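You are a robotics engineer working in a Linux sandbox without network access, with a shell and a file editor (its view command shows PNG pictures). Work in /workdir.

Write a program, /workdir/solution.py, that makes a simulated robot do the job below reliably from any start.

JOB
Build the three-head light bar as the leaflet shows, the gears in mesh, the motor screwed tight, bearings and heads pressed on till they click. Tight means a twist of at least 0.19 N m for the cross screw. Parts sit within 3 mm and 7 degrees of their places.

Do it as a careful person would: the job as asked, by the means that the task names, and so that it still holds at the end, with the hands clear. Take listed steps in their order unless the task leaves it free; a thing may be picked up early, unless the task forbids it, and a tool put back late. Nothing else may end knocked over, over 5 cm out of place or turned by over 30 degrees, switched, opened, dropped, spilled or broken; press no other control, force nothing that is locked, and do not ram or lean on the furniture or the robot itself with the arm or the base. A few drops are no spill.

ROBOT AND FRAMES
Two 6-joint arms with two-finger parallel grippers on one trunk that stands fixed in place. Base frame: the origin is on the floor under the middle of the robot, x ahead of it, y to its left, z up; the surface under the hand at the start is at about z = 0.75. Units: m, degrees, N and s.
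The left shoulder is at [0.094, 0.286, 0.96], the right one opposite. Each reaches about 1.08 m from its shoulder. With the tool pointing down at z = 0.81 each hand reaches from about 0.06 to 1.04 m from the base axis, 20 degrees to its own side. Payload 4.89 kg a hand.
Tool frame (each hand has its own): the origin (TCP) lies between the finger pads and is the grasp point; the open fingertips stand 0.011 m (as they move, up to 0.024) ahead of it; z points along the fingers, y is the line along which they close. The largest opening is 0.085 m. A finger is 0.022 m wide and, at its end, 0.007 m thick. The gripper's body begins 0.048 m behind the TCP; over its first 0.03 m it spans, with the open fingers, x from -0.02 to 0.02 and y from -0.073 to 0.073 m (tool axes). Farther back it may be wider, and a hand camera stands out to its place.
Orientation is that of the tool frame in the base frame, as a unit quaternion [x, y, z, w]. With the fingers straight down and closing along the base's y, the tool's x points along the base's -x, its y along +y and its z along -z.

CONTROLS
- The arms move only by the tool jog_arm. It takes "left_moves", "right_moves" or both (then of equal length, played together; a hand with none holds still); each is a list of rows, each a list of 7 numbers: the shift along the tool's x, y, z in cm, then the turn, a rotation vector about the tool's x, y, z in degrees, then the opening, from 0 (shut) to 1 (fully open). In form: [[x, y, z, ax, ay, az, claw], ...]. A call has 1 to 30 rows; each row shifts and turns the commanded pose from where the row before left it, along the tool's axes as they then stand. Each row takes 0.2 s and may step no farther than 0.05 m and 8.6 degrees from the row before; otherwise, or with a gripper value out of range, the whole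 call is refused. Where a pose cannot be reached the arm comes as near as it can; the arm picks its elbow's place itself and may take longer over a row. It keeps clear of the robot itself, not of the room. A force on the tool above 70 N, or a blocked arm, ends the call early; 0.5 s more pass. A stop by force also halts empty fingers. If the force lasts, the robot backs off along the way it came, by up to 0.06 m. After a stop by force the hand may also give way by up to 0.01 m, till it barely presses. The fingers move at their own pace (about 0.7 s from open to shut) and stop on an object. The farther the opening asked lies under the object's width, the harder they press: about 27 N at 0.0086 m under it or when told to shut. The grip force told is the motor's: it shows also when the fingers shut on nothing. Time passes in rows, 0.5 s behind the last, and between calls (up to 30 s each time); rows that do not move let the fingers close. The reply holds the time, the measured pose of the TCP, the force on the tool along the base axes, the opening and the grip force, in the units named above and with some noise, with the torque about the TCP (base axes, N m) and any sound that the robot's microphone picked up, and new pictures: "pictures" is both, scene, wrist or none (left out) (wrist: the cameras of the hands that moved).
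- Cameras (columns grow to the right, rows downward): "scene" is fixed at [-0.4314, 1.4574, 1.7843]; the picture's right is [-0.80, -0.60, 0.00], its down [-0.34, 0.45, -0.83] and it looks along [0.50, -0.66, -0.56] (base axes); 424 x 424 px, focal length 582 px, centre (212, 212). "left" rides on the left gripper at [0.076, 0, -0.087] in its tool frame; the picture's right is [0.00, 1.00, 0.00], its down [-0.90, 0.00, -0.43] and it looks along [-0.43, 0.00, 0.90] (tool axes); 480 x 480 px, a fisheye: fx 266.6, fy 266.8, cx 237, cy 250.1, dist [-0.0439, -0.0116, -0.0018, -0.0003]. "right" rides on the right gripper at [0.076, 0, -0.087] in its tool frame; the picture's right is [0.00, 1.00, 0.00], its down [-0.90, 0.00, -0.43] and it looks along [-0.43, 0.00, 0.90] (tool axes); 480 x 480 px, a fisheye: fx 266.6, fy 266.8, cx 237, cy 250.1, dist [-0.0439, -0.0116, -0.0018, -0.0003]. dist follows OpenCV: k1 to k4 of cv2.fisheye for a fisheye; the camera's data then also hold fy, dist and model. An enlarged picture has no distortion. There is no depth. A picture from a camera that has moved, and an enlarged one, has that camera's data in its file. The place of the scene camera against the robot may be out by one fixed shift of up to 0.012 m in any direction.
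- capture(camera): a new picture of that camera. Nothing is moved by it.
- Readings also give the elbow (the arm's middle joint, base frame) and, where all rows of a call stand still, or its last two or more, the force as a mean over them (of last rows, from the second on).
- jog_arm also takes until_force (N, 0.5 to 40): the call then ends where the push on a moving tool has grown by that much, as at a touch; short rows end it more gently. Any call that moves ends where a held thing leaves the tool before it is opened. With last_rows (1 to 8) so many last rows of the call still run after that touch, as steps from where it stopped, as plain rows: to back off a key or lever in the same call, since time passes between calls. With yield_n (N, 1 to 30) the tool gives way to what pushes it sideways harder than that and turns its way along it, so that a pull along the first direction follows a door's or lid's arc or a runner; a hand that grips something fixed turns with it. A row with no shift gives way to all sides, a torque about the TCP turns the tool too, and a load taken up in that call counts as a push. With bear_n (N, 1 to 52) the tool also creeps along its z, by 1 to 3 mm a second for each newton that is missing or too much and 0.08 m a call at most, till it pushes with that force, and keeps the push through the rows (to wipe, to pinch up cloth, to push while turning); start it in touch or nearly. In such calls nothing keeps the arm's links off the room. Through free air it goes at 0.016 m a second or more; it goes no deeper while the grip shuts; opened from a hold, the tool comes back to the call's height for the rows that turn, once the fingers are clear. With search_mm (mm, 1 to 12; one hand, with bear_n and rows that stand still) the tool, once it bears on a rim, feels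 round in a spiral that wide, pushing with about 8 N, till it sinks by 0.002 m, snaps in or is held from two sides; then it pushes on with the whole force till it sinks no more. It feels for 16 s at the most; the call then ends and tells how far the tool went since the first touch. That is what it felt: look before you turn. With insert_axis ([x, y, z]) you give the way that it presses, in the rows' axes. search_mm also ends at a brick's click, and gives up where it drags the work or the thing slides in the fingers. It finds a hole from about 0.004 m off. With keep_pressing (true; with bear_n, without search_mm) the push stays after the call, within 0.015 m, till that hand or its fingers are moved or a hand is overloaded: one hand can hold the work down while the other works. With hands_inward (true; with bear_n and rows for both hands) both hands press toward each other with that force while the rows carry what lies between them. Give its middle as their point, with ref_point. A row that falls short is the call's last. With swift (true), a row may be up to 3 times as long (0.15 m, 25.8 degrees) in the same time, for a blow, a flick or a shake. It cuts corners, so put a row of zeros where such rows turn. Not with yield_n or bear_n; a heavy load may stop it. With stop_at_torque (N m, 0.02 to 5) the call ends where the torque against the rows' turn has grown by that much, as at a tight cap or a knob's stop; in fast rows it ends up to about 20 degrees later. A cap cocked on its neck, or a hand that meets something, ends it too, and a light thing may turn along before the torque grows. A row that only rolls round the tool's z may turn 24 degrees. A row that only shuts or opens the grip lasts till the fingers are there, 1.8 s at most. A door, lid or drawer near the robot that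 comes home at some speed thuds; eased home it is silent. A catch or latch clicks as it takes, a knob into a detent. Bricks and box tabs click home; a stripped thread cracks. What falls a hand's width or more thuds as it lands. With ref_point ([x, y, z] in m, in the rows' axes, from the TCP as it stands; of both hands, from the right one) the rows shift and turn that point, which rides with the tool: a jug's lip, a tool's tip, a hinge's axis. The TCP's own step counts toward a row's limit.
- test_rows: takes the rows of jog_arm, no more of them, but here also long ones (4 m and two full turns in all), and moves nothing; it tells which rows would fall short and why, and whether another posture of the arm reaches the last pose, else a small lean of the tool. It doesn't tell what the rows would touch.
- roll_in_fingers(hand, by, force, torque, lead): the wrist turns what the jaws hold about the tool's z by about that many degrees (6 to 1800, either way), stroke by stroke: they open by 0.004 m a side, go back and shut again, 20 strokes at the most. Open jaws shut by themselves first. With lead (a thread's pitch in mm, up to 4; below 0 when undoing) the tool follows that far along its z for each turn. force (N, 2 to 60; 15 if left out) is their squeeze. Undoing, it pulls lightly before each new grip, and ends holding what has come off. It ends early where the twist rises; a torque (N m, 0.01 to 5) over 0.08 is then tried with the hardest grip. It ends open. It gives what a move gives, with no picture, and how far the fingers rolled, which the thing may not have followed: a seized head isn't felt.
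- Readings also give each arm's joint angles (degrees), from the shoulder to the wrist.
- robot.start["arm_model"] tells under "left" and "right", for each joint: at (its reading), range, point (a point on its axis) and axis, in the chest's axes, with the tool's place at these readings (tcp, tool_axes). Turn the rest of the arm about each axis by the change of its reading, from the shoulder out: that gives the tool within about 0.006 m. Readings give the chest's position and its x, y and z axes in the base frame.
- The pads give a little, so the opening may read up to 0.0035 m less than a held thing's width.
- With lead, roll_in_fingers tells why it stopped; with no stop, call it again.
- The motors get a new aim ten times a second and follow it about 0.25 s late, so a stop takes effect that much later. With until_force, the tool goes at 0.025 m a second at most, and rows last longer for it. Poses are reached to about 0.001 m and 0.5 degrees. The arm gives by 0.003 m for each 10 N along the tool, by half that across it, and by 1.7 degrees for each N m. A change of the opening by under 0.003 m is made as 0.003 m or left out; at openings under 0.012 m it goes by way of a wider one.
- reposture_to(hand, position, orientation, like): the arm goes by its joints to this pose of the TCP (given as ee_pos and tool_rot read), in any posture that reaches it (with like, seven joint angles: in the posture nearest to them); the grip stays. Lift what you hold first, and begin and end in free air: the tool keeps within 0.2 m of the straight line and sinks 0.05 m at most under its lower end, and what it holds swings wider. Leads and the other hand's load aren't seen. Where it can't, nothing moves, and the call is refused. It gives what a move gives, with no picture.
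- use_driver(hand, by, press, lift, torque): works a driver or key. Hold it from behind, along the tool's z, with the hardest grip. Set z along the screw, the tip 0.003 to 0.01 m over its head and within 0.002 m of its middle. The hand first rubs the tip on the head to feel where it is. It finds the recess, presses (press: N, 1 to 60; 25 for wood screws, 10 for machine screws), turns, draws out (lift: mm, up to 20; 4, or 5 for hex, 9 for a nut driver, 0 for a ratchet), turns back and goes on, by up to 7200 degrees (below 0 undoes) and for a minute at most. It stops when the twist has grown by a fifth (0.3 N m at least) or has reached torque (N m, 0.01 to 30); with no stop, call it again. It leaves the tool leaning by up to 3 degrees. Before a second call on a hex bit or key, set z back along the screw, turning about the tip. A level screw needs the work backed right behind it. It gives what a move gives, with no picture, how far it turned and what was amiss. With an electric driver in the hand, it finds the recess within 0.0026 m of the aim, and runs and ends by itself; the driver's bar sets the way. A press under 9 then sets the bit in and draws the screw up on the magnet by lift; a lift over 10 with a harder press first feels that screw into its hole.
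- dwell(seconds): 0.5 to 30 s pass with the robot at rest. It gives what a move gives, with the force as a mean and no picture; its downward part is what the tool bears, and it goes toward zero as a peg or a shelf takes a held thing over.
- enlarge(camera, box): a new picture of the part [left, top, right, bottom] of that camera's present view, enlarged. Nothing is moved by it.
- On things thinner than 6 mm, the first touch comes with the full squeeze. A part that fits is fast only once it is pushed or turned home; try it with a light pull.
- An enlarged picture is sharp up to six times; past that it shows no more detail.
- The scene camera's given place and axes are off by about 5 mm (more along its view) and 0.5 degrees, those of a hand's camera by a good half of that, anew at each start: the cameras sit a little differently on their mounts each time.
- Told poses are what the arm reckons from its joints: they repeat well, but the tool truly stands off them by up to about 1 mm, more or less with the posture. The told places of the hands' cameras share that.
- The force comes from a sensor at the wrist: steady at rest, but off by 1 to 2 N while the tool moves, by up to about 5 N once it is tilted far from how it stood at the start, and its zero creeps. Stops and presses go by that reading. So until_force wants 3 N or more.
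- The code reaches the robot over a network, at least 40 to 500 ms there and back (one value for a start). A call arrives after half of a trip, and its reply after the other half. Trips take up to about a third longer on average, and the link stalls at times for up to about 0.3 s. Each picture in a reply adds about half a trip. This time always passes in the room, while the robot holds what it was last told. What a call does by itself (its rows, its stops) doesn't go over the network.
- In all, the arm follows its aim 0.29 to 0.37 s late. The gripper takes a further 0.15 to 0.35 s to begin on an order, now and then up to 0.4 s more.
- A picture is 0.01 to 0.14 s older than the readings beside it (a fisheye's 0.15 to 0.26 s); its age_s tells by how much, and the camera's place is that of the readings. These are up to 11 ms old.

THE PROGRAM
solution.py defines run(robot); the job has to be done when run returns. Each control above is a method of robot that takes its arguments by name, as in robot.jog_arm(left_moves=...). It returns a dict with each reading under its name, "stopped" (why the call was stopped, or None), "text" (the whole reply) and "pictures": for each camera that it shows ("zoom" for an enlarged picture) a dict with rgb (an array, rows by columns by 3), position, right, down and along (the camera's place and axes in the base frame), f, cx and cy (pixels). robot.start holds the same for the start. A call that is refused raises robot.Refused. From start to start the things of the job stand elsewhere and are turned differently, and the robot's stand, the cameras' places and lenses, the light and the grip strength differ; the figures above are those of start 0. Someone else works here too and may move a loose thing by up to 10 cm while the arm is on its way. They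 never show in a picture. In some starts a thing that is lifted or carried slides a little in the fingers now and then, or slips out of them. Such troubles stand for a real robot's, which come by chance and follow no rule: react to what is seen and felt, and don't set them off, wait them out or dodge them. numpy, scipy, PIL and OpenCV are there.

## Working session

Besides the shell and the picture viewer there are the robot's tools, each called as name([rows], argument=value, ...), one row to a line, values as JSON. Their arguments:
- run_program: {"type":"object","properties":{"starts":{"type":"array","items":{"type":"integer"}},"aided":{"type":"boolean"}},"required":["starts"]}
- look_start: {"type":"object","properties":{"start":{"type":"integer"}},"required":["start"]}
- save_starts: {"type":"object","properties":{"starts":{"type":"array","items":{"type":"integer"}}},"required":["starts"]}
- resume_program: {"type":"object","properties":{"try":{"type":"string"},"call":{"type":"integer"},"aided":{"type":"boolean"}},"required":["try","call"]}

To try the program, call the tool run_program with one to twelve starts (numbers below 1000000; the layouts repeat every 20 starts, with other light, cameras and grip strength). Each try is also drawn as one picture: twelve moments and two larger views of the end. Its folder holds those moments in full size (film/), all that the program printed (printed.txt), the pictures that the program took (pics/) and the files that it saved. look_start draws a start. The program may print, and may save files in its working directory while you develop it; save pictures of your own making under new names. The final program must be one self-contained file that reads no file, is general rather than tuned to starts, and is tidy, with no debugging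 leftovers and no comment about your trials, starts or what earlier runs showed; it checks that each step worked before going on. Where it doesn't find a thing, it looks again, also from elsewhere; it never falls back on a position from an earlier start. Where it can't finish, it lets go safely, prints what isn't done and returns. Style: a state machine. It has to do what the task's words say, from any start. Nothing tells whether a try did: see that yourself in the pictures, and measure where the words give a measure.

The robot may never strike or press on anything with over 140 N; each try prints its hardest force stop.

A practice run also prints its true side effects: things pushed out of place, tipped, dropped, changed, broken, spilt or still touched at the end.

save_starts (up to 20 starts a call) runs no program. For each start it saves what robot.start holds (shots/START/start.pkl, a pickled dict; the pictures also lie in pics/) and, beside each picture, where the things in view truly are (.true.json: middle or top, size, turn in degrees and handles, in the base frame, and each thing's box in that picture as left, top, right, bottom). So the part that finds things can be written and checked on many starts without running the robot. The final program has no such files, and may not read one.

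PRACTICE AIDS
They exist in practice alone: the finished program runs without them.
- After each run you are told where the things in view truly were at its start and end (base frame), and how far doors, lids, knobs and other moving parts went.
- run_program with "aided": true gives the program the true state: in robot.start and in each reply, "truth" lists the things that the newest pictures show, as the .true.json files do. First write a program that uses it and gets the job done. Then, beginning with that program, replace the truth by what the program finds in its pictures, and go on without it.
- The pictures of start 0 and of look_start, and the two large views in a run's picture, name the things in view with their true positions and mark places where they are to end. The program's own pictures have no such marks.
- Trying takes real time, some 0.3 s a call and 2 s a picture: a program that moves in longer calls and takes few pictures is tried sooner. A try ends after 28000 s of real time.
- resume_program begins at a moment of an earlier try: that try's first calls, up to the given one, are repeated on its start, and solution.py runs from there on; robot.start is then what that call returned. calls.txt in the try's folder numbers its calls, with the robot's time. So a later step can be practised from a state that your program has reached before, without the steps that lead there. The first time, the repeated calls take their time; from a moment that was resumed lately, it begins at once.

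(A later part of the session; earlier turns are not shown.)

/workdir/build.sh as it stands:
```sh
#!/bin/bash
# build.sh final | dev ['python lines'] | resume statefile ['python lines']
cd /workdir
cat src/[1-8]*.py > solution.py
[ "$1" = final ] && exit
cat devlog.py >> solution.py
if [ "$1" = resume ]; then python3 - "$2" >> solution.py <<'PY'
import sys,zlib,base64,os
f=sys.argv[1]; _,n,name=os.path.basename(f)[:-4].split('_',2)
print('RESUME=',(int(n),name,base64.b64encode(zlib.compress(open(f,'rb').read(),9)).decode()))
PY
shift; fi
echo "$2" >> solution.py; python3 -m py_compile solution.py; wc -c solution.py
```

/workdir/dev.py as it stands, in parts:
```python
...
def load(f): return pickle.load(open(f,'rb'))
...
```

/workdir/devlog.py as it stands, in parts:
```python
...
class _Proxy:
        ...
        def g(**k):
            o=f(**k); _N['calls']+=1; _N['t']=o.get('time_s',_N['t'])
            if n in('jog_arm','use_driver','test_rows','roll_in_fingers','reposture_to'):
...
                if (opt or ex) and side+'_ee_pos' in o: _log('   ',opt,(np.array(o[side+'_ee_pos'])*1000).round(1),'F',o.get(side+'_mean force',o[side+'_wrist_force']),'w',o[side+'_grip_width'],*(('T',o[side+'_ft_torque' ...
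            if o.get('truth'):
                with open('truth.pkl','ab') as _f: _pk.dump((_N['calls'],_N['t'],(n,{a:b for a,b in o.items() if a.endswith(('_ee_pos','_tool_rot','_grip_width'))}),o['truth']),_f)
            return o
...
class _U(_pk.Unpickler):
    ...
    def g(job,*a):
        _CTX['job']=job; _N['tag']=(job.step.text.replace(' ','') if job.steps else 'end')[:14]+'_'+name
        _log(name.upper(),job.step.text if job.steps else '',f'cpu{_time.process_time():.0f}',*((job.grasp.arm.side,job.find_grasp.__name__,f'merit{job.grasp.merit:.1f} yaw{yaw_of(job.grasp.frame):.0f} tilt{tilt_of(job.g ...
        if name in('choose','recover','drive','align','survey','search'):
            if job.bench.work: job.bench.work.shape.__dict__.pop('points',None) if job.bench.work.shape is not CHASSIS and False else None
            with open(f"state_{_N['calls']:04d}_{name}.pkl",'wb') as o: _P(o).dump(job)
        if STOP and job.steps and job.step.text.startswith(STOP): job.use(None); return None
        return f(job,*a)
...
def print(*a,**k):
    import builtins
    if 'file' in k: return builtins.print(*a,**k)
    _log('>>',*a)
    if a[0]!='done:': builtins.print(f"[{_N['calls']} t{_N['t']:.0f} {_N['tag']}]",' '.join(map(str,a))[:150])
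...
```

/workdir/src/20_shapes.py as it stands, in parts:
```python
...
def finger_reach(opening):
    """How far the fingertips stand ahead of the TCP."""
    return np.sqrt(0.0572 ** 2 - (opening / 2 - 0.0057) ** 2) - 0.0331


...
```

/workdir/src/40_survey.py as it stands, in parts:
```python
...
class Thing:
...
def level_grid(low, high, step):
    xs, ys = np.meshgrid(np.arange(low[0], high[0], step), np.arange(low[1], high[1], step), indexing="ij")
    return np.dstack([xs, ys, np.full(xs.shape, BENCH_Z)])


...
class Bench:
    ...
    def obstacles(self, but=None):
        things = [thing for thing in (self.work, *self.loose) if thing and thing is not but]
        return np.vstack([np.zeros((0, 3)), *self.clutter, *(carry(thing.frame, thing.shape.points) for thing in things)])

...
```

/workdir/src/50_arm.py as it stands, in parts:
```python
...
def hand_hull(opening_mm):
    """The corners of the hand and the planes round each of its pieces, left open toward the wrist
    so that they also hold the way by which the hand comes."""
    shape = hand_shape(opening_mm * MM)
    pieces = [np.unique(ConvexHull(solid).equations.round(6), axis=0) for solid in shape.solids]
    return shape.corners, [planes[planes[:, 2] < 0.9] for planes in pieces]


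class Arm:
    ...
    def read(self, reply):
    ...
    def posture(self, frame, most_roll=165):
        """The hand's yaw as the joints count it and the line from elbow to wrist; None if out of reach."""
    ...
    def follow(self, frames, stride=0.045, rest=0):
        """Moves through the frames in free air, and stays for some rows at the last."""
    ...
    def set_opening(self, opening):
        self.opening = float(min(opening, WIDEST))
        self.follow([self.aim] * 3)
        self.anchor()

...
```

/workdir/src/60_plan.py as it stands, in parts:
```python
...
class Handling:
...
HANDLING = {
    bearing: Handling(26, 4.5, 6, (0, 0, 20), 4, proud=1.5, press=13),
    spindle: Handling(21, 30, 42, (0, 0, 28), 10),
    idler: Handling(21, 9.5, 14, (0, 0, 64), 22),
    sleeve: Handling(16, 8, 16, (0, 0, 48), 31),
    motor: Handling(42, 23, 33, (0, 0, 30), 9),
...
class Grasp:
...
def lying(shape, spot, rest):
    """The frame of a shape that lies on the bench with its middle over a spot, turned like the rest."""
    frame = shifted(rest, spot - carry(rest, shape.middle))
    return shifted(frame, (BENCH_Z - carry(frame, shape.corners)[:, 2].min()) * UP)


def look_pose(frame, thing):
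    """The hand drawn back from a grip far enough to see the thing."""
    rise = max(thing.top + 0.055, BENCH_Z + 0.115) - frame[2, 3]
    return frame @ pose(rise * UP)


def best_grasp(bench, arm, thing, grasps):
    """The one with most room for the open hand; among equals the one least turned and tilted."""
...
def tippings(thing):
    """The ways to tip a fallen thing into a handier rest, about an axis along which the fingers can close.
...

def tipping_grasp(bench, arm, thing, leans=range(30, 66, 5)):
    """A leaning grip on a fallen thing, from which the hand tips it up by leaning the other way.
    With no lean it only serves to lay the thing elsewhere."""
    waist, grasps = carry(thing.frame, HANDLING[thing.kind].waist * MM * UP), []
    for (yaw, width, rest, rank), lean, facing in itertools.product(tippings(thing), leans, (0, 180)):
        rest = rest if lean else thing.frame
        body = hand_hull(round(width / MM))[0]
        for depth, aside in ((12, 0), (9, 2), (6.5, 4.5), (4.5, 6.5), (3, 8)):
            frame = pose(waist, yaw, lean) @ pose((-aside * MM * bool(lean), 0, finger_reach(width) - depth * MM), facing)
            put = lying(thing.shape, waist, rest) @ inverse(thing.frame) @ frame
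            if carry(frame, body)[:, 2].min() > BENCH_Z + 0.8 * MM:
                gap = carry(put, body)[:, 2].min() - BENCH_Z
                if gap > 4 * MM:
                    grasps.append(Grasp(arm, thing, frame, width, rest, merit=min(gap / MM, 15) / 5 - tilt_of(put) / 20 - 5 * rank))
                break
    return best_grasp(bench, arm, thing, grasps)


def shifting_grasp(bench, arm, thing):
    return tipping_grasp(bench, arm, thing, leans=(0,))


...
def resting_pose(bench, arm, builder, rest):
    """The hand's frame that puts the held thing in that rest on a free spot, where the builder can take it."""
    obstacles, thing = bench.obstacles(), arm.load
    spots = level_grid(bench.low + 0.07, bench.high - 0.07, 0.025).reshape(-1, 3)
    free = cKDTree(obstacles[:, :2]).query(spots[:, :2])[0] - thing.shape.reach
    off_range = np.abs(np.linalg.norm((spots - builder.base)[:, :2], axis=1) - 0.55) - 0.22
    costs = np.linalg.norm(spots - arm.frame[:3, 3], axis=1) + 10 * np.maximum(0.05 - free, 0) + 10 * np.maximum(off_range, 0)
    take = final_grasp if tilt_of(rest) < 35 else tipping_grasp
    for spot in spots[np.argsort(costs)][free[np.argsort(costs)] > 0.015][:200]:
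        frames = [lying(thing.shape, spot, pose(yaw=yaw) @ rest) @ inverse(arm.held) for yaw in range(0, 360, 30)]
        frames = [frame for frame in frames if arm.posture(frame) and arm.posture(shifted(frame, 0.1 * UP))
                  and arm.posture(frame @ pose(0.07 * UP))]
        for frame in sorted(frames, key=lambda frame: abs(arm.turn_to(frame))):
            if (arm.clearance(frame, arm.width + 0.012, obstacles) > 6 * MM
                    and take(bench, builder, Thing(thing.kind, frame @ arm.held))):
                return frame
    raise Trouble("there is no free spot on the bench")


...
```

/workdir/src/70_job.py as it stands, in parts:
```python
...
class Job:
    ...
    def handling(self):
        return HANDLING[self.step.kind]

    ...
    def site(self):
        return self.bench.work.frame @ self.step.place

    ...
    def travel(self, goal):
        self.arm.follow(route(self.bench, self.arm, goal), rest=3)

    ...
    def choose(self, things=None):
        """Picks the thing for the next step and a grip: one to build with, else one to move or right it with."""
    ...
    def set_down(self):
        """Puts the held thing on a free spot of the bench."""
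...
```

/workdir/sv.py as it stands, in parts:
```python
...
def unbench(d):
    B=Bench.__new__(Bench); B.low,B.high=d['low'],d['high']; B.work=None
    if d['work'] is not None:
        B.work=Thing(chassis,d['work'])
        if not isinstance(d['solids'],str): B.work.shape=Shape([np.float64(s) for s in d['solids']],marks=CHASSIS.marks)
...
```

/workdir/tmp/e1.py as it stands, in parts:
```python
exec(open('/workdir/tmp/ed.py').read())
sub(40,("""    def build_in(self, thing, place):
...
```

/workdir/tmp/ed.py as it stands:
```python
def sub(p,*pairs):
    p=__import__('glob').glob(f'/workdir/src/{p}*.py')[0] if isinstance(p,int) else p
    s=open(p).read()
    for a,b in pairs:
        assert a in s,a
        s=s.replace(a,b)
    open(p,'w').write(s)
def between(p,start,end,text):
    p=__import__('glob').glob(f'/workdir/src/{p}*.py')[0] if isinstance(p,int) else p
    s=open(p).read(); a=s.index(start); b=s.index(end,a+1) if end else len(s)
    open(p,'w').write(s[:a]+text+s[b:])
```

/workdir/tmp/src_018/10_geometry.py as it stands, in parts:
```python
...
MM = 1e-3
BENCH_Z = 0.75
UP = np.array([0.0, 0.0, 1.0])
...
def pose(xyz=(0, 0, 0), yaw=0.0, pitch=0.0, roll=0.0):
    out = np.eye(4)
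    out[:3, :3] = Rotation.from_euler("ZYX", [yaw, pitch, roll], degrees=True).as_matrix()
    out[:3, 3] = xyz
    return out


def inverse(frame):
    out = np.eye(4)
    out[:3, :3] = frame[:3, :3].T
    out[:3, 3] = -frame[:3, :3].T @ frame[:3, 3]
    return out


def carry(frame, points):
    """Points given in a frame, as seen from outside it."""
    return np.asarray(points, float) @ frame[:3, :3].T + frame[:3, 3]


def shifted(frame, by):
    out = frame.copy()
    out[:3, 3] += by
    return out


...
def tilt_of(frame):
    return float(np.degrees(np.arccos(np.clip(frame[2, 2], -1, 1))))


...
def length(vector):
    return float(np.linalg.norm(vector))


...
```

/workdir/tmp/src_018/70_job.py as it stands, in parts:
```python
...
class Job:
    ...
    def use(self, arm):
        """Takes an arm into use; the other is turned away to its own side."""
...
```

```bash
cd /workdir && sed -n 301,560p src/70_job.py; cat devlog.py
```

```text
        if fit.match < GOOD_MATCH:
            if self.setbacks == 0:
                raise Trouble(f"the {thing.kind.name} is not where it was")
            self.setbacks += 1
            thing.kind = unknown
            return State.SEARCH
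        thing.frame = fit.frame
        grasp = self.find_grasp(bench, arm, thing)
        if grasp is None:
            raise Trouble(f"there is no room for the fingers at the {thing.kind.name}")
        self.grasp = grasp
        if differ(arm.aim, look_pose(grasp.frame, thing)) > 0.05:
            self.travel(look_pose(grasp.frame, thing))
        arm.opening = grasp.width + 2 * grasp.slack
        nearest = carry(inverse(grasp.frame) @ thing.frame, thing.shape.corners)[:, 2].max()
        arm.settle(grasp.frame @ pose((nearest + finger_reach(arm.opening) + 6 * MM) * UP))
        if arm.feel(grasp.frame, 6):
            raise Trouble(f"the fingers met something beside the {thing.kind.name}")
        arm.set_opening(0)
        if abs(arm.width - grasp.width) > 4 * MM:
            raise Trouble(f"the fingers missed the {thing.kind.name}")
        bench.loose.remove(thing)
        arm.load, arm.held, self.retries = thing, inverse(arm.frame) @ thing.frame, 0
        arm.held[1, 3] = (inverse(grasp.frame) @ thing.frame)[1, 3]
        in_stand = thing.kind is driver and tilt_of(thing.frame) < 35
        arm.follow([shifted(arm.aim, 0.09 * thing.frame[:3, 2] if in_stand else 0.03 * UP)], stride=0.015)
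        if grasp.rest is None:
            return self.step.state
        return State.STOW if thing.kind is driver and tilt_of(grasp.rest) < 35 else State.SET_DOWN

    def set_down(self):
        """Puts the held thing on a free spot of the bench."""
        arm, thing = self.arm, self.arm.load
        rest = np.eye(4) if self.grasp.rest is None else self.grasp.rest
        goal = resting_pose(self.bench, arm, self.arms_near(self.site)[0] if tilt_of(rest) < 35 else arm, rest)
        self.travel(shifted(goal, 0.025 * UP))
        arm.feel(shifted(goal, -4 * MM * UP), 3.5)
        arm.follow([arm.frame])
        frame = arm.frame @ arm.held
        thing.frame = lying(thing.shape, carry(frame, thing.shape.middle), goal @ arm.held)
        self.bench.loose.append(thing)
        self.let_go(0.07)
        self.setbacks += 1
        return State.SURVEY if self.grasp.rest is None else State.CHOOSE

    # -- building it in

    def hover(self):
        """Holds the thing over its place and measures both."""
        arm = self.arm
        arm.held = arm.held @ inverse(placing_turn(self.bench, arm, self.step))
        self.travel(self.site @ pose(np.multiply(self.handling.hover, MM)) @ inverse(arm.held))
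        look_at_load(arm)
        look_at_support(arm, self.bench.work, self.step.place[:3, 3], 0.075)

    def align(self):
        self.hover()
        return State.SEAT

    def seat(self):
        """Lowers the part till it rests, and checks by its height that it went in."""
        arm, handling = self.arm, self.handling

        def too_high(by):
            return (arm.frame @ arm.held)[2, 3] - self.site[2, 3] > (handling.proud + by) * MM

        arm.clicks = 0
        arm.settle(shifted(self.site @ inverse(arm.held), (handling.entry + 4) * MM * UP))
        if not arm.feel(shifted(arm.aim, -(handling.entry + 10) * MM * UP), 5):
            raise Trouble(f"the {self.step.kind.name} met nothing at its place")
        for force in (8, 12):
            if too_high(1.5):
                arm.bear(force)
        if too_high(2.6):
            look_at_load(arm)
        if too_high(2.6):
            arm.bear(8, search_mm=2.5)
        if too_high(2.6):
            raise Trouble(f"the {self.step.kind.name} does not go in")
        arm.follow([arm.frame])
        if handling.press and not arm.clicks:
            return State.PRESS
        self.let_go(0.06)
        return State.CHECK

    def press(self):
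        """Presses on the part's top with the fingertips, ever harder, till it clicks or is home."""
        arm, handling, kind = self.arm, self.handling, self.step.kind
        home = self.site[2, 3] + kind.shape.height

        def tips_over_home():
            return carry(arm.frame, hand_hull(handling.press)[0])[:, 2].min() - home

        arm.load = None
        arm.set_opening(handling.width * MM + 8 * MM)
        arm.follow([shifted(arm.aim, ((handling.proud + 6) * MM - tips_over_home()) * UP)], stride=0.02)
        arm.set_opening(handling.press * MM)
        if not arm.feel(shifted(arm.aim, -(handling.proud + 11) * MM * UP), 4) or tips_over_home() < -3 * MM:
            raise Trouble(f"the {kind.name} is not at its place")
        for force in (20, 27, 34, 42):
            if not (arm.clicks or (kind is block and tips_over_home() < 1.2 * MM)):
                arm.bear(force)
        if not arm.clicks and tips_over_home() > 2 * MM:
            raise Trouble(f"the {kind.name} does not go home")
        arm.follow([shifted(arm.frame, 5 * MM * UP), shifted(arm.frame, 0.045 * UP)], stride=0.02)
        arm.set_opening(handling.width * MM + 0.03)
        return State.CHECK

    def check(self):
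        """Sees that the part stands at its place, if need be from other sides."""
        kind, arm = self.step.kind, self.arm
        site = shifted(self.site, (0 if self.handling.press else self.handling.proud) * MM * UP)

        def shown_by(views):
            fit = fit_pose(views, kind.shape, site, (1, 1, 0.5), (0.5, 0.5, spin_range(kind)))
            return fit.match > 0.35 and differ(fit.frame, site, 0) < 3 * MM

        if not (shown_by([arm.close_view(carry(site, kind.shape.corners), 0.014)]) or shown_by(self.look_round(Thing(kind, site)))):
            raise Trouble(f"the {kind.name} is not at its place")
        self.bench.build_in(kind, self.step.place)
        return self.step_done()

    # -- the screws

    def tip_place(self):
        """Where the driver's tip is, from the middle of the screw's top when that is down."""
        return carry(self.arm.frame @ self.arm.held, DRIVER_TIP) - carry(self.site, SCREW.height * UP)

    def drive(self):
        """Runs a screw down stroke by stroke till the twist grows; the last turns are slow."""
        arm = self.arm
        self.hover()
        if tilt_of(arm.held) > 3 or differ(arm.held, inverse(self.handling.grip()), 0) > 0.018:
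            return State.STOW
        top, yaw = carry(self.site, SCREW.height * UP), arm.heading_to(self.site) + STROKE / 2

        def at_screw(height, turn=0):
            return pose(top + height * UP, yaw + turn) @ pose(-carry(arm.held, DRIVER_TIP))

        self.travel(at_screw(0.025))
        heights = [4 * MM]
        while len(heights) < 4 or heights[-1] < heights[-4] - 0.7 * MM:
            tip = carry(arm.held, DRIVER_TIP)
            arm.settle(at_screw(heights[-1] + 6 * MM))
            arm.feel(at_screw(heights[-1] - 9 * MM), 4)
            fast = self.turned + STROKE < SCREW_RUN
            self.turned += STROKE
            for angles in [np.linspace(0, -STROKE, 14)] if fast else [np.linspace(0, -STROKE / 4, 28)] * 4:
                if arm.roll(arm.aim, [0, *angles, angles[-1]], tip, bear_n=8, stop_at_torque=0.1):
                    return State.TIGHTEN
            place = self.tip_place()
            if length(place[:2]) > 4 * MM or place[2] < -9 * MM:
                raise Trouble("the bit has slid off the screw")
            back = np.linspace(3, STROKE, 14)
            arm.roll(at_screw(place[2] + 7 * MM, -STROKE), [3, 3, *back, STROKE, STROKE], tip)
            arm.follow([arm.aim], rest=1)
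            look_at_load(arm)
            heights.append(place[2] + (carry(arm.held, DRIVER_TIP) - tip)[2])
        raise Trouble("the screw does not sink")

    def tighten(self):
        """Turns on by single degrees till the twist read at rest is enough, eases it off and draws the bit out."""
        arm = self.arm
        tip = carry(arm.held, DRIVER_TIP)
        tight = any(arm.twist(-1, tip, 10) > TIGHT for _ in range(25))
        any(arm.twist(1.5, tip, 5) < 0.03 for _ in range(6))
        arm.twist(2, tip, 5)
        seated = arm.frame
        for wiggle in (2, -4, 6, -8, 8, -4):
            if not arm.feel(shifted(arm.frame, 0.02 * UP), 4):
                break
            arm.twist(wiggle, tip, 3)
        look_at_load(arm)
        if not tight:
            raise Trouble("the screw is not tight yet")
        if self.tip_place()[2] - arm.frame[2, 3] + seated[2, 3] > -0.6 * MM:
            raise Trouble("the screw binds before it is down")
        return self.step_done()

    def stow(self):
        """Puts the driver into its stand, turned as it was if the hand can."""
        arm, bench = self.arm, self.bench
        if not bench.all(stand):
            raise Trouble("the driver's stand is not in sight")
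        holder, obstacles = bench.all(stand)[0], bench.obstacles()

        def over_hole(gap, turn):
            frame = pose(carry(holder.frame, (STAND.height + gap) * UP - DRIVER_TIP), yaw_of(arm.load.frame) + turn)
            return frame @ inverse(arm.held)

        turn = min(range(-180, 180, 15), key=lambda turn: abs(turn) + 1000 * sum(
            not arm.posture(frame, 172) or arm.clearance(frame, arm.width + 0.01, obstacles) < 4 * MM
            for frame in (over_hole(0.03, turn), over_hole(-STAND.height, turn))))
        self.travel(over_hole(0.025, turn))
        look_at_load(arm)
        look_at_support(arm, holder, STAND.height * UP, 0.07)
        arm.settle(over_hole(4 * MM, turn))
        arm.feel(over_hole(-STAND.height, turn), 5)
        for angle in range(0, 360, 60):
            if arm.frame[2, 3] > over_hole(-0.03, turn)[2, 3]:
                aside = 4 * MM * pose(yaw=angle)[:3, 0]
                arm.follow([over_hole(6 * MM, turn), shifted(over_hole(6 * MM, turn), aside)], stride=0.01, rest=3)
                arm.feel(shifted(over_hole(-STAND.height, turn), aside), 5)
        if arm.frame[2, 3] > over_hole(-0.03, turn)[2, 3]:
            raise Trouble("the driver does not go into its stand")
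        arm.load.frame = over_hole(DRIVER_TIP[2] - STAND.height, turn) @ arm.held
        bench.loose.append(arm.load)
        self.let_go(0.075)
        if self.step.state is State.STOW:
            return self.step_done()
        self.setbacks += 1
        return State.CHOOSE

    # -- when something went wrong, and the end

    def recover(self):
        """Draws the hand back. What it still holds is tried again, then put down; else the bench is surveyed anew."""
        arm = self.arm
        arm.anchor()
        if arm.load and arm.width < 0.5 * self.grasp.width:
            arm.load = None
        if arm.load is None and arm.opening == 0:
            arm.set_opening(arm.width + 0.012)
        if arm.frame[2, 3] < BENCH_Z + 0.28:
            arm.follow([shifted(arm.aim, 0.04 * (UP if arm.load else arm.aim[:3, 2]))], stride=0.01, rest=2)
        if not self.steps:
            return State.FINISH
        if arm.load is None:
            self.near_place |= self.calibrated and self.step.kind is not driver and apart(arm.frame, self.site) < 0.06
            return State.SURVEY
        self.retries += 1
        if arm.load.kind is driver:
            return State.CHOOSE if self.retries % 3 else State.SURVEY
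        return State.ALIGN if self.retries < 2 and self.grasp.rest is None else State.SET_DOWN

    def finish(self):
        """Puts away what is still held, at the worst on whatever is under it, and takes the hands away."""
        for self.arm in [arm for arm in self.arms if arm.load]:
            try:
                self.stow() if self.arm.load.kind is driver else self.set_down()
            except (Trouble, self.robot.Refused):
                self.arm.feel(shifted(self.arm.aim, (BENCH_Z - self.arm.aim[2, 3]) * UP), 4)
                self.let_go(0.07)
        self.use(None)
        return None


def run(robot):
    Job(robot).run()


# ---- development only ----
import pickle as _pk, time as _time, io as _io, base64 as _b64, zlib as _zl
from PIL import Image as _Image
np.set_printoptions(precision=2,suppress=True,linewidth=200)
_LOG=[]; _N={'calls':0,'t':0,'pic':0,'tag':''}
def _log(*a):
    with open('log.txt','a') as f: print(f"[{_N['calls']} t{_N['t']:.0f}]",*a,file=f)
def _extra(o):
    return [l.replace('the force on the tool changed by as much as was asked','TOUCH').split('; the commanded pose')[0] for l in o['text'].split('\n') if not l.startswith(('left_','right_','chest','time_s','left joints allow','right joints allow','taken')) and 'has an f, cx' not in l]
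class _Proxy:
    def __init__(s,r): s._r=r; s.start=r.start; s.Refused=r.Refused
    def __getattr__(s,n):
        f=getattr(s._r,n)
        def g(**k):
            o=f(**k); _N['calls']+=1; _N['t']=o.get('time_s',_N['t'])
            if n in('jog_arm','use_driver','test_rows','roll_in_fingers','reposture_to'):
                side='right' if 'right_moves' in k or k.get('hand')=='right' else 'left'; opt={a:b for a,b in k.items() if 'moves' not in a and a not in('hand','press','lift')}; opt.pop('ref_point',0); ex=_extra(o)
                if (opt or ex) and side+'_ee_pos' in o: _log('   ',opt,(np.array(o[side+'_ee_pos'])*1000).round(1),'F',o.get(side+'_mean force',o[side+'_wrist_force']),'w',o[side+'_grip_width'],*(('T',o[side+'_ft_torque'],'ypr',Rotation.from_matrix(Rotation.from_quat(o[side+'_tool_rot']).as_matrix()@FLIP).as_euler('ZYX',degrees=True).round(1)) if n=='use_driver' or 'ref_point' in k else ()),*ex)
            if o.get('truth'):
                with open('truth.pkl','ab') as _f: _pk.dump((_N['calls'],_N['t'],(n,{a:b for a,b in o.items() if a.endswith(('_ee_pos','_tool_rot','_grip_width'))}),o['truth']),_f)
            return o
        return g
def _dump(name,**kw):
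    _N['pic']+=1; n=f"{_N['pic']:03d}_{_N['tag']}_{name}"
    with open(n+'.pkl','wb') as f: _pk.dump(kw,f)
    return n
def _pic(p):
    if 'file' not in p:
        _N['rgb']=_N.get('rgb',0)+1; p['file']=f"rgb{_N['rgb']:04d}.pkl"
        with open(p['file'],'wb') as f: _pk.dump({**p,'rgb':cv2.imencode('.png',p['rgb'],[cv2.IMWRITE_PNG_COMPRESSION,1])[1]},f)
    return p['file']
def _vd(v): return dict(picture=_pic(v.picture),frame=v.frame,hidden=np.packbits(v.hidden))
def _shape_name(sh): return next((n for n,v in globals().items() if v is sh),None) or [np.float32(s) for s in sh.solids]
_fit_pose,_fit_edges=fit_pose,fit_edges
_CTX={}
def fit_pose(views,shape,frame,*a,**k):
    f=_fit_pose(views,shape,frame,*a,**k)
    if views[0].dist is None:
        sn=_shape_name(shape); H=_CTX['job'].arm.frame if frame[2,3]>.5 else np.eye(4)
        n=_dump('fit',views=[_vd(v) for v in views],shape=sn,prior=frame,frame=f.frame,hand=_CTX['job'].arm.frame,match=f.match,width=_CTX['job'].arm.width)
        _log('    fit',n[:3],sn if isinstance(sn,str) else 'work',f'm{f.match:.2f}','d',H[:3,:3].T@f.step[:3]*1000,'r',np.degrees(H[:3,:3].T@f.step[3:]),'at',(f.frame[:3,3]*1000).round(1),'inhand',((inverse(H)@f.frame)[:3,3]*1000).round(1))
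    return f
def fit_edges(views,shape,arrange,spread,reaches):
    before=[_vd(v) for v in views]; f=_fit_edges(views,shape,arrange,spread,reaches)
    if len(spread)==12: _log('    cal',_dump('cal',views=[_vd(v) for v in views],before=before,shape=_shape_name(shape),frame=f.frame,prior=arrange(np.zeros(12))[0],match=f.match)[:3],len(views),f'm{f.match:.2f}',f.step*1000)
    return f
_rec,_str=Bench.recognise,Bench.strays
def _bd(B): return dict(low=B.low,high=B.high,work=B.work and B.work.frame,solids=B.work and _shape_name(B.work.shape),built=[k.name for k in B.built],loose=[(t.kind.name,t.frame,*([t.shape.solids] if t.kind is unknown else [])) for t in B.loose],clutter=B.clutter)
def _recognise(B,views,*a):
    before=_bd(B)
    try: _rec(B,views,*a)
    finally: _log('    bench',_dump('survey',views=[_vd(v) for v in views],bench=_bd(B),before=before)[:3],len(B.loose),'+',len(B.built),'clutter',[len(c) for c in B.clutter],[(round(t.shape.reach*1000),(t.middle[:2]*1000).round()) for t in B.all(unknown)])
def _strays(B,view,near):
    r=_str(B,view,near)
    if r: _log('    strays',_dump('strays',views=[_vd(view)],bench=_bd(B),near=near)[:3],[(round(t.shape.height*1000),t.middle*1000) for t in r])
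    return r
Bench.recognise,Bench.strays=_recognise,_strays
_KEEP={n:v for n,v in globals().items() if isinstance(v,(Kind,Shape)) or n.endswith('_grasp') or n in('Job','Arm','Bench','Thing','Grasp','Step','Shape','State','Handling','Mark')}
_KEEP.update({'State.'+s.name:s for s in State})
class _P(_pk.Pickler):
    def persistent_id(s,o):
        if isinstance(o,_Proxy): return 'robot'
        if isinstance(o,View): return 'none'
        if isinstance(o,np.ndarray) and o.shape==(480,480,3): return 'rgb'
        return next((n for n,v in _KEEP.items() if v is o),None)
class _U(_pk.Unpickler):
    def persistent_load(s,n): return _CTX['robot'] if n=='robot' else None if n=='none' else np.zeros((480,480,3),np.uint8) if n=='rgb' else _KEEP[n]
def _wrap(name,f):
    def g(job,*a):
        _CTX['job']=job; _N['tag']=(job.step.text.replace(' ','') if job.steps else 'end')[:14]+'_'+name
        _log(name.upper(),job.step.text if job.steps else '',f'cpu{_time.process_time():.0f}',*((job.grasp.arm.side,job.find_grasp.__name__,f'merit{job.grasp.merit:.1f} yaw{yaw_of(job.grasp.frame):.0f} tilt{tilt_of(job.grasp.frame):.0f}') if name=='fetch' else ()))
        if name in('choose','recover','drive','align','survey','search'):
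            if job.bench.work: job.bench.work.shape.__dict__.pop('points',None) if job.bench.work.shape is not CHASSIS and False else None
            with open(f"state_{_N['calls']:04d}_{name}.pkl",'wb') as o: _P(o).dump(job)
        if STOP and job.steps and job.step.text.startswith(STOP): job.use(None); return None
        return f(job,*a)
    return g
for _s in State: setattr(Job,_s.name.lower(),_wrap(_s.name.lower(),getattr(Job,_s.name.lower())))
def print(*a,**k):
    import builtins
    if 'file' in k: return builtins.print(*a,**k)
    _log('>>',*a)
    if a[0]!='done:': builtins.print(f"[{_N['calls']} t{_N['t']:.0f} {_N['tag']}]",' '.join(map(str,a))[:150])
RESUME=None; STOP=None; SKIP=()
def run(robot):
    robot=_CTX['robot']=_Proxy(robot)
    if RESUME:
        _N['calls']=RESUME[0]; job=_U(_io.BytesIO(_zl.decompress(_b64.b64decode(RESUME[2])))).load()
        for arm in job.arms: arm.read(robot.start) if 'left_ee_pos' in robot.start else None
        job.survey=lambda: (job.__dict__.pop('survey'),State[RESUME[1].upper()])[1]
    else: job=Job(robot)
    job.steps=[s for s in job.steps if not any(k in s.text for k in SKIP)]
    job.run()
```

```bash
cd /workdir && cat dev.py && cat v.py sv.py && ./build.sh dev && python3 -m pyflakes solution.py 2>&1 | head; ls runs | tail -12; ls runs/018_start19 | head -30
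```

```text
import glob,pickle,json,sys,time
from PIL import Image
for _f in sorted(glob.glob('/workdir/src/[1-8]*.py')): exec(compile(open(_f).read(),_f,'exec'))
np.set_printoptions(precision=3,suppress=True,linewidth=170)
def load(f): return pickle.load(open(f,'rb'))
def overlay(view,shape,frame,k=2,im=None,gamma=0.7):
    if im is None:
        im=cv2.resize(view.picture['rgb'],None,fx=k,fy=k,interpolation=cv2.INTER_CUBIC); im=(255*(im/255)**gamma).astype(np.uint8)
        c,_=cv2.findContours(cv2.resize(view.hidden,None,fx=k,fy=k),cv2.RETR_LIST,cv2.CHAIN_APPROX_SIMPLE); cv2.drawContours(im,c,-1,(0,200,255),1)
    e=expected_edges(view,shape,frame)
    for p in e.pixels: cv2.circle(im,tuple(np.round(((p+0.5)*k-0.5)*16).astype(int)),12,(255,0,255),-1,cv2.LINE_AA,4)
    return im
def sheet(ims,cols,out='/workdir/tmp/a.png',size=None):
    ims=[cv2.resize(i,(size,size),interpolation=cv2.INTER_AREA) if size else i for i in ims]
    while len(ims)%cols: ims.append(np.zeros_like(ims[0]))
    Image.fromarray(np.vstack([np.hstack(ims[i:i+cols]) for i in range(0,len(ims),cols)])).save(out)
def per_mark(views,shape,frames):
    """median outward offset (mm) of every mark and the outline"""
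    for name,sh in [('outline',Shape(shape.solids,shape.outline))]+[(f'r{np.linalg.norm((m.loop-m.loop.mean(0))[0])/MM:.1f} z{m.loop[0,2]/MM:.1f} s{m.side}',Shape(shape.solids,None,[m])) for m in shape.marks]:
        out=[]
        for v,F in zip(views,frames):
            e=expected_edges(v,sh,F)
            if not len(e.points): out.append('   -   '); continue
            s=v.pixels_per_metre(carry(F,e.points.mean(0))); o,st=find_edges(v.smooth(1),e,max(2,.7*MM*s)); m=st>7
            out.append(f'{np.median(o[m])/s/MM if m.any() else 0:+.2f}/{np.median(st):2.0f}')
        print(f'{name:18s}',' '.join(out))
def vload(f):
    P=load(f if f.endswith('pkl') else f'/workdir/runs/{f}.pkl'); v=View(P,P['frame'])
    if 'hand' in P: v=v.without(hand_shape(P["width"]).at(P["hand"])[:-2])
    return v
def unview(d):
    v=View(d['picture'],d['frame']); v.hidden=np.unpackbits(d['hidden']).reshape(v.size,v.size).copy(); return v
def rec(run,n):
    f=glob.glob(f'/workdir/runs/{run}/{int(n):03d}_*.pkl')[0]; D=load(f); D['name']=f.split('/')[-1][:-4]
    for d in D['views']:
        if isinstance(d['picture'],str): d['picture']=load(f"/workdir/runs/{run}/{d['picture']}"); d['picture']['rgb']=cv2.imdecode(d['picture']['rgb'],1)
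    D['views']=[unview(d) for d in D['views']]
    if 'shape' in D: D['shape']=globals()[D['shape']] if isinstance(D['shape'],str) else Shape([np.float64(s) for s in D['shape']],marks=CHASSIS.marks)
    return D
def truths(run):
    out=[]
    with open(f'/workdir/runs/{run}/truth.pkl','rb') as f:
        while True:
            try: out.append(pickle.load(f))
            except EOFError: return out
def label(im,t): cv2.putText(im,t,(5,22),0,.7,(255,255,0),2); return im
# v.py cols size run:n,n,n run:n ...   (suffix r = raw picture)
exec(open('/workdir/dev.py').read())
ims=[]
for a in sys.argv[3:]:
    run,ns=a.split(':'); r,s=run.split('.'); run=f'{int(r):03d}_start{s}'
    for n in ns.split(','):
        D=rec(run,n.rstrip('r'))
        for v in D['views']:
            ims.append(label(overlay(v,D['shape'] if 'shape' in D and n[-1]!='r' else Shape(BEARING.solids),D.get('frame',pose())),f"{s}:{D['name'][:24]} {D.get('match',0):.2f}"))
sheet(ims,int(sys.argv[1]),size=int(sys.argv[2]))
# sv.py run:n ... : draws surveys (re-recognised if 'r' follows the number)
exec(open('/workdir/tmp/t15.py').read().split("if __name__=='__main__':\n  ims")[0])
KN={k.name:k for k in (*SOUGHT,driver,chassis,unknown)}
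def unbench(d):
    B=Bench.__new__(Bench); B.low,B.high=d['low'],d['high']; B.work=None
    if d['work'] is not None:
        B.work=Thing(chassis,d['work'])
        if not isinstance(d['solids'],str): B.work.shape=Shape([np.float64(s) for s in d['solids']],marks=CHASSIS.marks)
    B.built=[KN[k] for k in d['built']]; B.loose=[Thing(KN[k],f,*map(Shape,s)) for k,f,*s in d['loose']]; B.clutter=d['clutter']; return B
if __name__=='__main__':
  ims=[]
  for a in sys.argv[1:]:
    run,n=a.split(':'); r,s=run.split('.'); D=rec(f'{int(r):03d}_start{s}',n.rstrip('r'))
    B=unbench(D['before' if n[-1]=='r' else 'bench'])
    if n[-1]=='r': B.recognise(D['views']); print(len(B.loose),[len(c) for c in B.clutter])
    ims.append(draw_bench(B,D['views']))
  Image.fromarray(np.vstack(ims)).save('tmp/a.png')
94568 solution.py
python3.13: No module named pyflakes
016_start11
016_start12
016_start13
017_start12
018_start14
018_start15
018_start16
018_start17
018_start18
018_start19
018_start20
018_start21
001_bearing1_survey_survey.pkl
002_bearing1_calibrate_cal.pkl
003_bearing1_calibrate_cal.pkl
004_bearing1_calibrate_survey.pkl
005_bearing1_fetch_fit.pkl
006_bearing1_align_fit.pkl
007_bearing1_align_fit.pkl
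008_bearing1_align_fit.pkl
009_bearing1_check_fit.pkl
010_bearing2_fetch_fit.pkl
011_bearing2_survey_survey.pkl
012_bearing2_fetch_fit.pkl
013_bearing2_survey_survey.pkl
014_bearing2_fetch_fit.pkl
015_bearing2_align_fit.pkl
016_bearing2_align_fit.pkl
017_bearing2_align_fit.pkl
018_bearing2_check_fit.pkl
019_bearing3_fetch_fit.pkl
020_bearing3_align_fit.pkl
021_bearing3_align_fit.pkl
022_bearing3_align_fit.pkl
023_bearing3_check_fit.pkl
024_spindle1_fetch_fit.pkl
025_spindle1_align_fit.pkl
026_spindle1_align_fit.pkl
027_spindle1_align_fit.pkl
028_spindle1_check_fit.pkl
029_spindle2_fetch_fit.pkl
030_spindle2_align_fit.pkl
```

```bash
cd /workdir && ls shots | head -30 | tr '\n' ' ' && cat > tmp/t40.py <<'EOF'
__name__='x'
exec(open('/workdir/sv.py').read())
class Fake:
    class Refused(Exception): pass
    def __init__(s,start):
        s.start=start; s.state=dict(start); s.n=0
    def jog_arm(s,**k):
        s.n+=1
        for side in('left','right'):
            if side+'_moves' not in k: continue
            rows=np.array(k[side+'_moves']); assert 1<=len(rows)<=30,len(rows)
            T=pose(s.state[side+'_ee_pos']); T[:3,:3]=Rotation.from_quat(s.state[side+'_tool_rot']).as_matrix(); P=pose(k.get('ref_point',(0,0,0)))
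            for r in rows:
                pure=not np.any(r[[0,1,2,3,4]])
                assert length(r[:3])<=5 and length(r[3:6])<=(24 if pure else 8.6) and 0<=r[6]<=1,r
                S=pose(r[:3]/100); S[:3,:3]=Rotation.from_rotvec(r[3:6],degrees=True).as_matrix(); T=T@P@S@inverse(P)
            s.state[side+'_ee_pos']=T[:3,3]; s.state[side+'_tool_rot']=Rotation.from_matrix(T[:3,:3]).as_quat(); s.state[side+'_grip_width']=max(rows[-1][6]*.085,s.w)
        return {**s.state,'stopped':None}
    w=0
def mk(st=19,run='018_start19',n=4):
    job=Job(Fake(load(f'shots/{st}/start.pkl'))); job.bench=unbench(rec(run,n)['bench']); job.calibrated=True; return job
if len(sys.argv)>1:
  job=mk(); B=job.bench
  ob=B.obstacles(); spots=level_grid(B.low+0.1,(B.low[0]+.42,B.high[1]-0.1),0.02).reshape(-1,3)
  free=cKDTree(ob[:,:2]).query(spots[:,:2])[0]; spots=spots[free>.08]; rng=np.random.default_rng(0)
  for kind in HANDLING:
    for p,r in kind.rests:
        out=[]; t0=time.time()
        for k in range(6):
            job=mk(); B=job.bench; job.steps=[s for s in job.steps if s.kind is kind]
            B.loose=[t for t in B.loose if t.kind is not kind]
            th=Thing(kind,lying(kind.shape,spots[rng.integers(len(spots))],pose(yaw=rng.uniform(0,360),pitch=p,roll=r))); B.loose.append(th); o=''
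            try:
              for i in range(5):
                job.choose(); g=job.grasp; o+=job.find_grasp.__name__[0]+f'{tilt_of(g.frame):.0f}'
                if g.rest is None: break
                job.use(g.arm); job.travel(look_pose(g.frame,th)); g.arm.follow([g.frame,shifted(g.frame,.03*UP)]); B.loose.remove(th); g.arm.load=th; g.arm.held=inverse(g.frame)@th.frame; job.robot.w=g.width; g.arm.set_opening(0)
                if kind is driver and tilt_of(g.rest)<35: break
                job.set_down(); o+=f'>{tilt_of(g.arm.frame):.0f} '
            except Trouble as e: o+='!'+str(e)[:22]
            out.append(o)
        print(kind.name,p,r,f'{(time.time()-t0)/6:.1f}s',' | '.join(out))
EOF
timeout 560 python3 tmp/t40.py 1
```

```text
0 1 10 11 12 13 14 15 16 17 18 19 2 3 4 5 6 7 8 9 bearing 90 0 0.1s !the hands cannot get a | !the hands cannot get a | !the hands cannot get a | !the hands cannot get a | !the hands cannot get a | !the hands cannot get a
spindle 21 0 0.7s f21 | p4>25 f0 | f21 | f21 | f21 | f21
spindle 113 0 1.2s t40>73 f0 | t45>47 f21 | t45>68 f0 | t40>73 f0 | t40>73 f0 | t35>57 f21
sleeve 90 0 0.3s t65>25 f0 | !the hands cannot get a | !the hands cannot get a | !the hands cannot get a | !the hands cannot get a | !the hands cannot get a
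motor 0 24 0.1s f24 | f24 | f24 | f24 | f24 | f24
motor 90 0 0.3s t40>50 f0 | t30>60 f0 | t65>25 f0 | t45>45 f0 | t40>50 f0 | t40>50 f0
motor 180 0 0.6s t65>25 t60>30 f0 | t50>40 t30>60 f0 | t65>25 t65>25 f0 | t50>40 t40>50 f0 | t65>25 t60>30 f0 | t35>55 t30>60 f0
screw 79 0 1.0s t55>24 f0 | t65>14 f0 | !the hands cannot get a | t60>19 f0 | t65>14 f0 | t65>14 f0
screw 180 0 0.5s !the hands cannot get a | !the hands cannot get a | !the hands cannot get a | !the hands cannot get a | !the hands cannot get a | !the hands cannot get a
head 90 0 0.8s t30>60 f0 | t65>25 f0 | t30>60 f0 | t30>60 f0 | s0>0 t55>35 f0 | t30>60 f0
head 180 0 2.9s t30>60 t30>60 f0 | t50>40 t65>25 f0 | t65>25 t65>25 f0 | t50>40 t30>60 f0 | t65>25 t65>25 f0 | t65>25 t50>40 f0
end block 90 0 14.1s s0!there is no free spot  | s0!there is no free spot  | s0!there is no free spot  | s0!there is no free spot  | s0!there is no free spot  | s0!there is no free spot 
end block 0 90 12.4s t35!there is no free spot  | t35!there is no free spot  | t35!there is no free spot  | t35!there is no free spot  | t35!there is no free spot  | t35!there is no free spot 
end block 180 0 12.3s t65!there is no free spot  | t40!there is no free spot  | t40!there is no free spot  | t35!there is no free spot  | t30!there is no free spot  | t35!there is no free spot 
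driver 0 88 0.2s t30 | !the hands cannot get a | t30 | t30 | t30 | !the hands cannot get a
```

```bash
cd /workdir && cat > tmp/e.py <<'EOF'
exec(open('/workdir/tmp/ed.py').read())
between(60,'def tipping_grasp','def shifting_grasp','''def height_of_hand(frame, opening):
    """Of its lowest corner, over the bench."""
    return carry(frame, hand_hull(round(opening / MM))[0])[:, 2].min() - BENCH_Z


def tipping_grasp(bench, arm, thing, leans=range(30, 66, 5)):
    """A leaning grip on a fallen thing, from which the hand tips it up by leaning the other way.
    With no lean it only serves to lay the thing elsewhere."""
    waist, grasps = carry(thing.frame, HANDLING[thing.kind].waist * MM * UP), []
    for (yaw, width, rest, rank), lean, facing in itertools.product(tippings(thing), leans, (0, 180)):
        rest, choices = rest if lean else thing.frame, []
        for depth, aside in ((12, 0), (8, 0), (8, 3), (6, 4.5), (4.5, 6.5), (3, 8)):
            frame = pose(waist, yaw, lean) @ pose((-aside * MM * bool(lean), 0, finger_reach(width) - depth * MM), facing)
            put = lying(thing.shape, waist, rest) @ inverse(thing.frame) @ frame
            gap = min(height_of_hand(put, width) / MM, 4)
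            if height_of_hand(frame, width) > 0.8 * MM and gap > -8:
                choices.append(Grasp(arm, thing, frame, width, rest, merit=gap / 2 + depth / 4 - tilt_of(put) / 20 - 5 * rank))
        grasps += sorted(choices, key=lambda grasp: grasp.merit)[-1:]
    return best_grasp(bench, arm, thing, grasps)


''')
sub(60,('''        frames = [frame for frame in frames if arm.posture(frame) and arm.posture(shifted(frame, 0.1 * UP))
''','''        frames = [shifted(frame, max(2.5 * MM - height_of_hand(frame, arm.width), 0) * UP) for frame in frames]
        frames = [frame for frame in frames if arm.posture(frame) and arm.posture(shifted(frame, 0.1 * UP))
'''),('sleeve: Handling(16, 8, 16,','sleeve: Handling(16, 8, 19,'))
sub(70,('''        home = self.site[2, 3] + kind.shape.height
''','''        home = self.site[2, 3] + kind.shape.height - BENCH_Z
'''),('return carry(arm.frame, hand_hull(handling.press)[0])[:, 2].min() - home','return height_of_hand(arm.frame, handling.press * MM) - home'))
EOF
python3 tmp/e.py && timeout 560 python3 tmp/t40.py 1
```

```text
bearing 90 0 1.0s s0>0 t60>30 f0 | s0>0 t65>25 f0 | t55>35 f0 | t65>25 f0 | t65>25 f0 | t60>30 f0
spindle 21 0 0.5s f21 | p4>25 f0 | f21 | f21 | f21 | f21
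spindle 113 0 1.1s t35>78 f0 | t30>83 f0 | t45>68 f0 | t35>78 f0 | t35>78 f0 | t35>57 f21
sleeve 90 0 0.9s t50>40 f0 | t55>35 f0 | t50>40 f0 | t40>50 f0 | t40>50 f0 | t40>50 f0
motor 0 24 0.1s f24 | f24 | f24 | f24 | f24 | f24
motor 90 0 0.3s t40>50 f0 | t30>60 f0 | t65>25 f0 | t35>55 f0 | t40>50 f0 | t35>55 f0
motor 180 0 0.6s t30>60 t50>40 f0 | t30>60 t50>40 f0 | t30>60 t40>50 f0 | t30>60 t35>55 f0 | t30>60 t50>40 f0 | t30>60 t30>60 f0
screw 79 0 1.1s t50>29 f0 | t65>14 f0 | s0>0 t65>14 f0 | t50>29 f0 | t65>14 f0 | t65>14 f0
screw 180 0 0.5s !the hands cannot get a | !the hands cannot get a | !the hands cannot get a | !the hands cannot get a | !the hands cannot get a | !the hands cannot get a
head 90 0 0.6s t30>60 f0 | t55>35 f0 | t35>55 f0 | t30>60 f0 | s0>0 t40>50 f0 | t30>60 f0
head 180 0 2.7s t30>60 t30>60 f0 | t40>50 t65>25 f0 | t40>50 t40>50 f0 | t30>60 t50>40 f0 | t40>50 t40>50 f0 | t40>50 t65>25 f0
end block 90 0 0.4s t30>60 f15 | s0>0 t60>30 f15 | s0>0 t30>60 f15 | t30>60 f15 | t30>60 f15 | t40>50 f15
end block 0 90 0.6s t35>55 t65>25 f15 | t30>60 t30>60 f15 | t35>55 t30>60 f15 | t30>60 t65>25 f15 | t35>55 t30>60 f15 | t35>55 t65>25 f15
end block 180 0 0.6s t65>25 t65>25 f15 | t30>60 t60>30 f15 | t30>60 t30>60 f15 | t30>60 t60>30 f15 | t30>60 t30>60 f15 | t30>60 t60>30 f15
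driver 0 88 0.3s t30 | s0>0 t60 | t30 | t30 | t30 | s0>0 t30
```

```bash
cd /workdir && cat > tmp/e.py <<'EOF'
exec(open('/workdir/tmp/ed.py').read())
sub(60,('''                choices.append(Grasp(arm, thing, frame, width, rest, merit=gap / 2 + depth / 4 - tilt_of(put) / 20 - 5 * rank))
''','''                merit = gap / 2 + depth / 4 - (tilt_of(put) + max(tilt_of(put), lean)) / 20 - 5 * rank
                choices.append(Grasp(arm, thing, frame, width, rest, merit=merit))
'''))
EOF
python3 tmp/e.py && ./build.sh dev "$(cat tmp/x2.py)
PLANS={(0.53,0.4):[(spindle,30,0,.03),(sleeve,40,0,.02),(screw,20,0,.03),(head,60,0,.03),(block,0,40,.02),(driver,30,0,.01)],
(0.54,0.15):[(spindle,65,0,.03),(motor,30,0,.03),(bearing,60,0,.02),(block,60,0,.01),(idler,40,0,.04),(screw,5,0,.06),(sleeve,10,0,.09)]}"
```

```text
97302 solution.py
```

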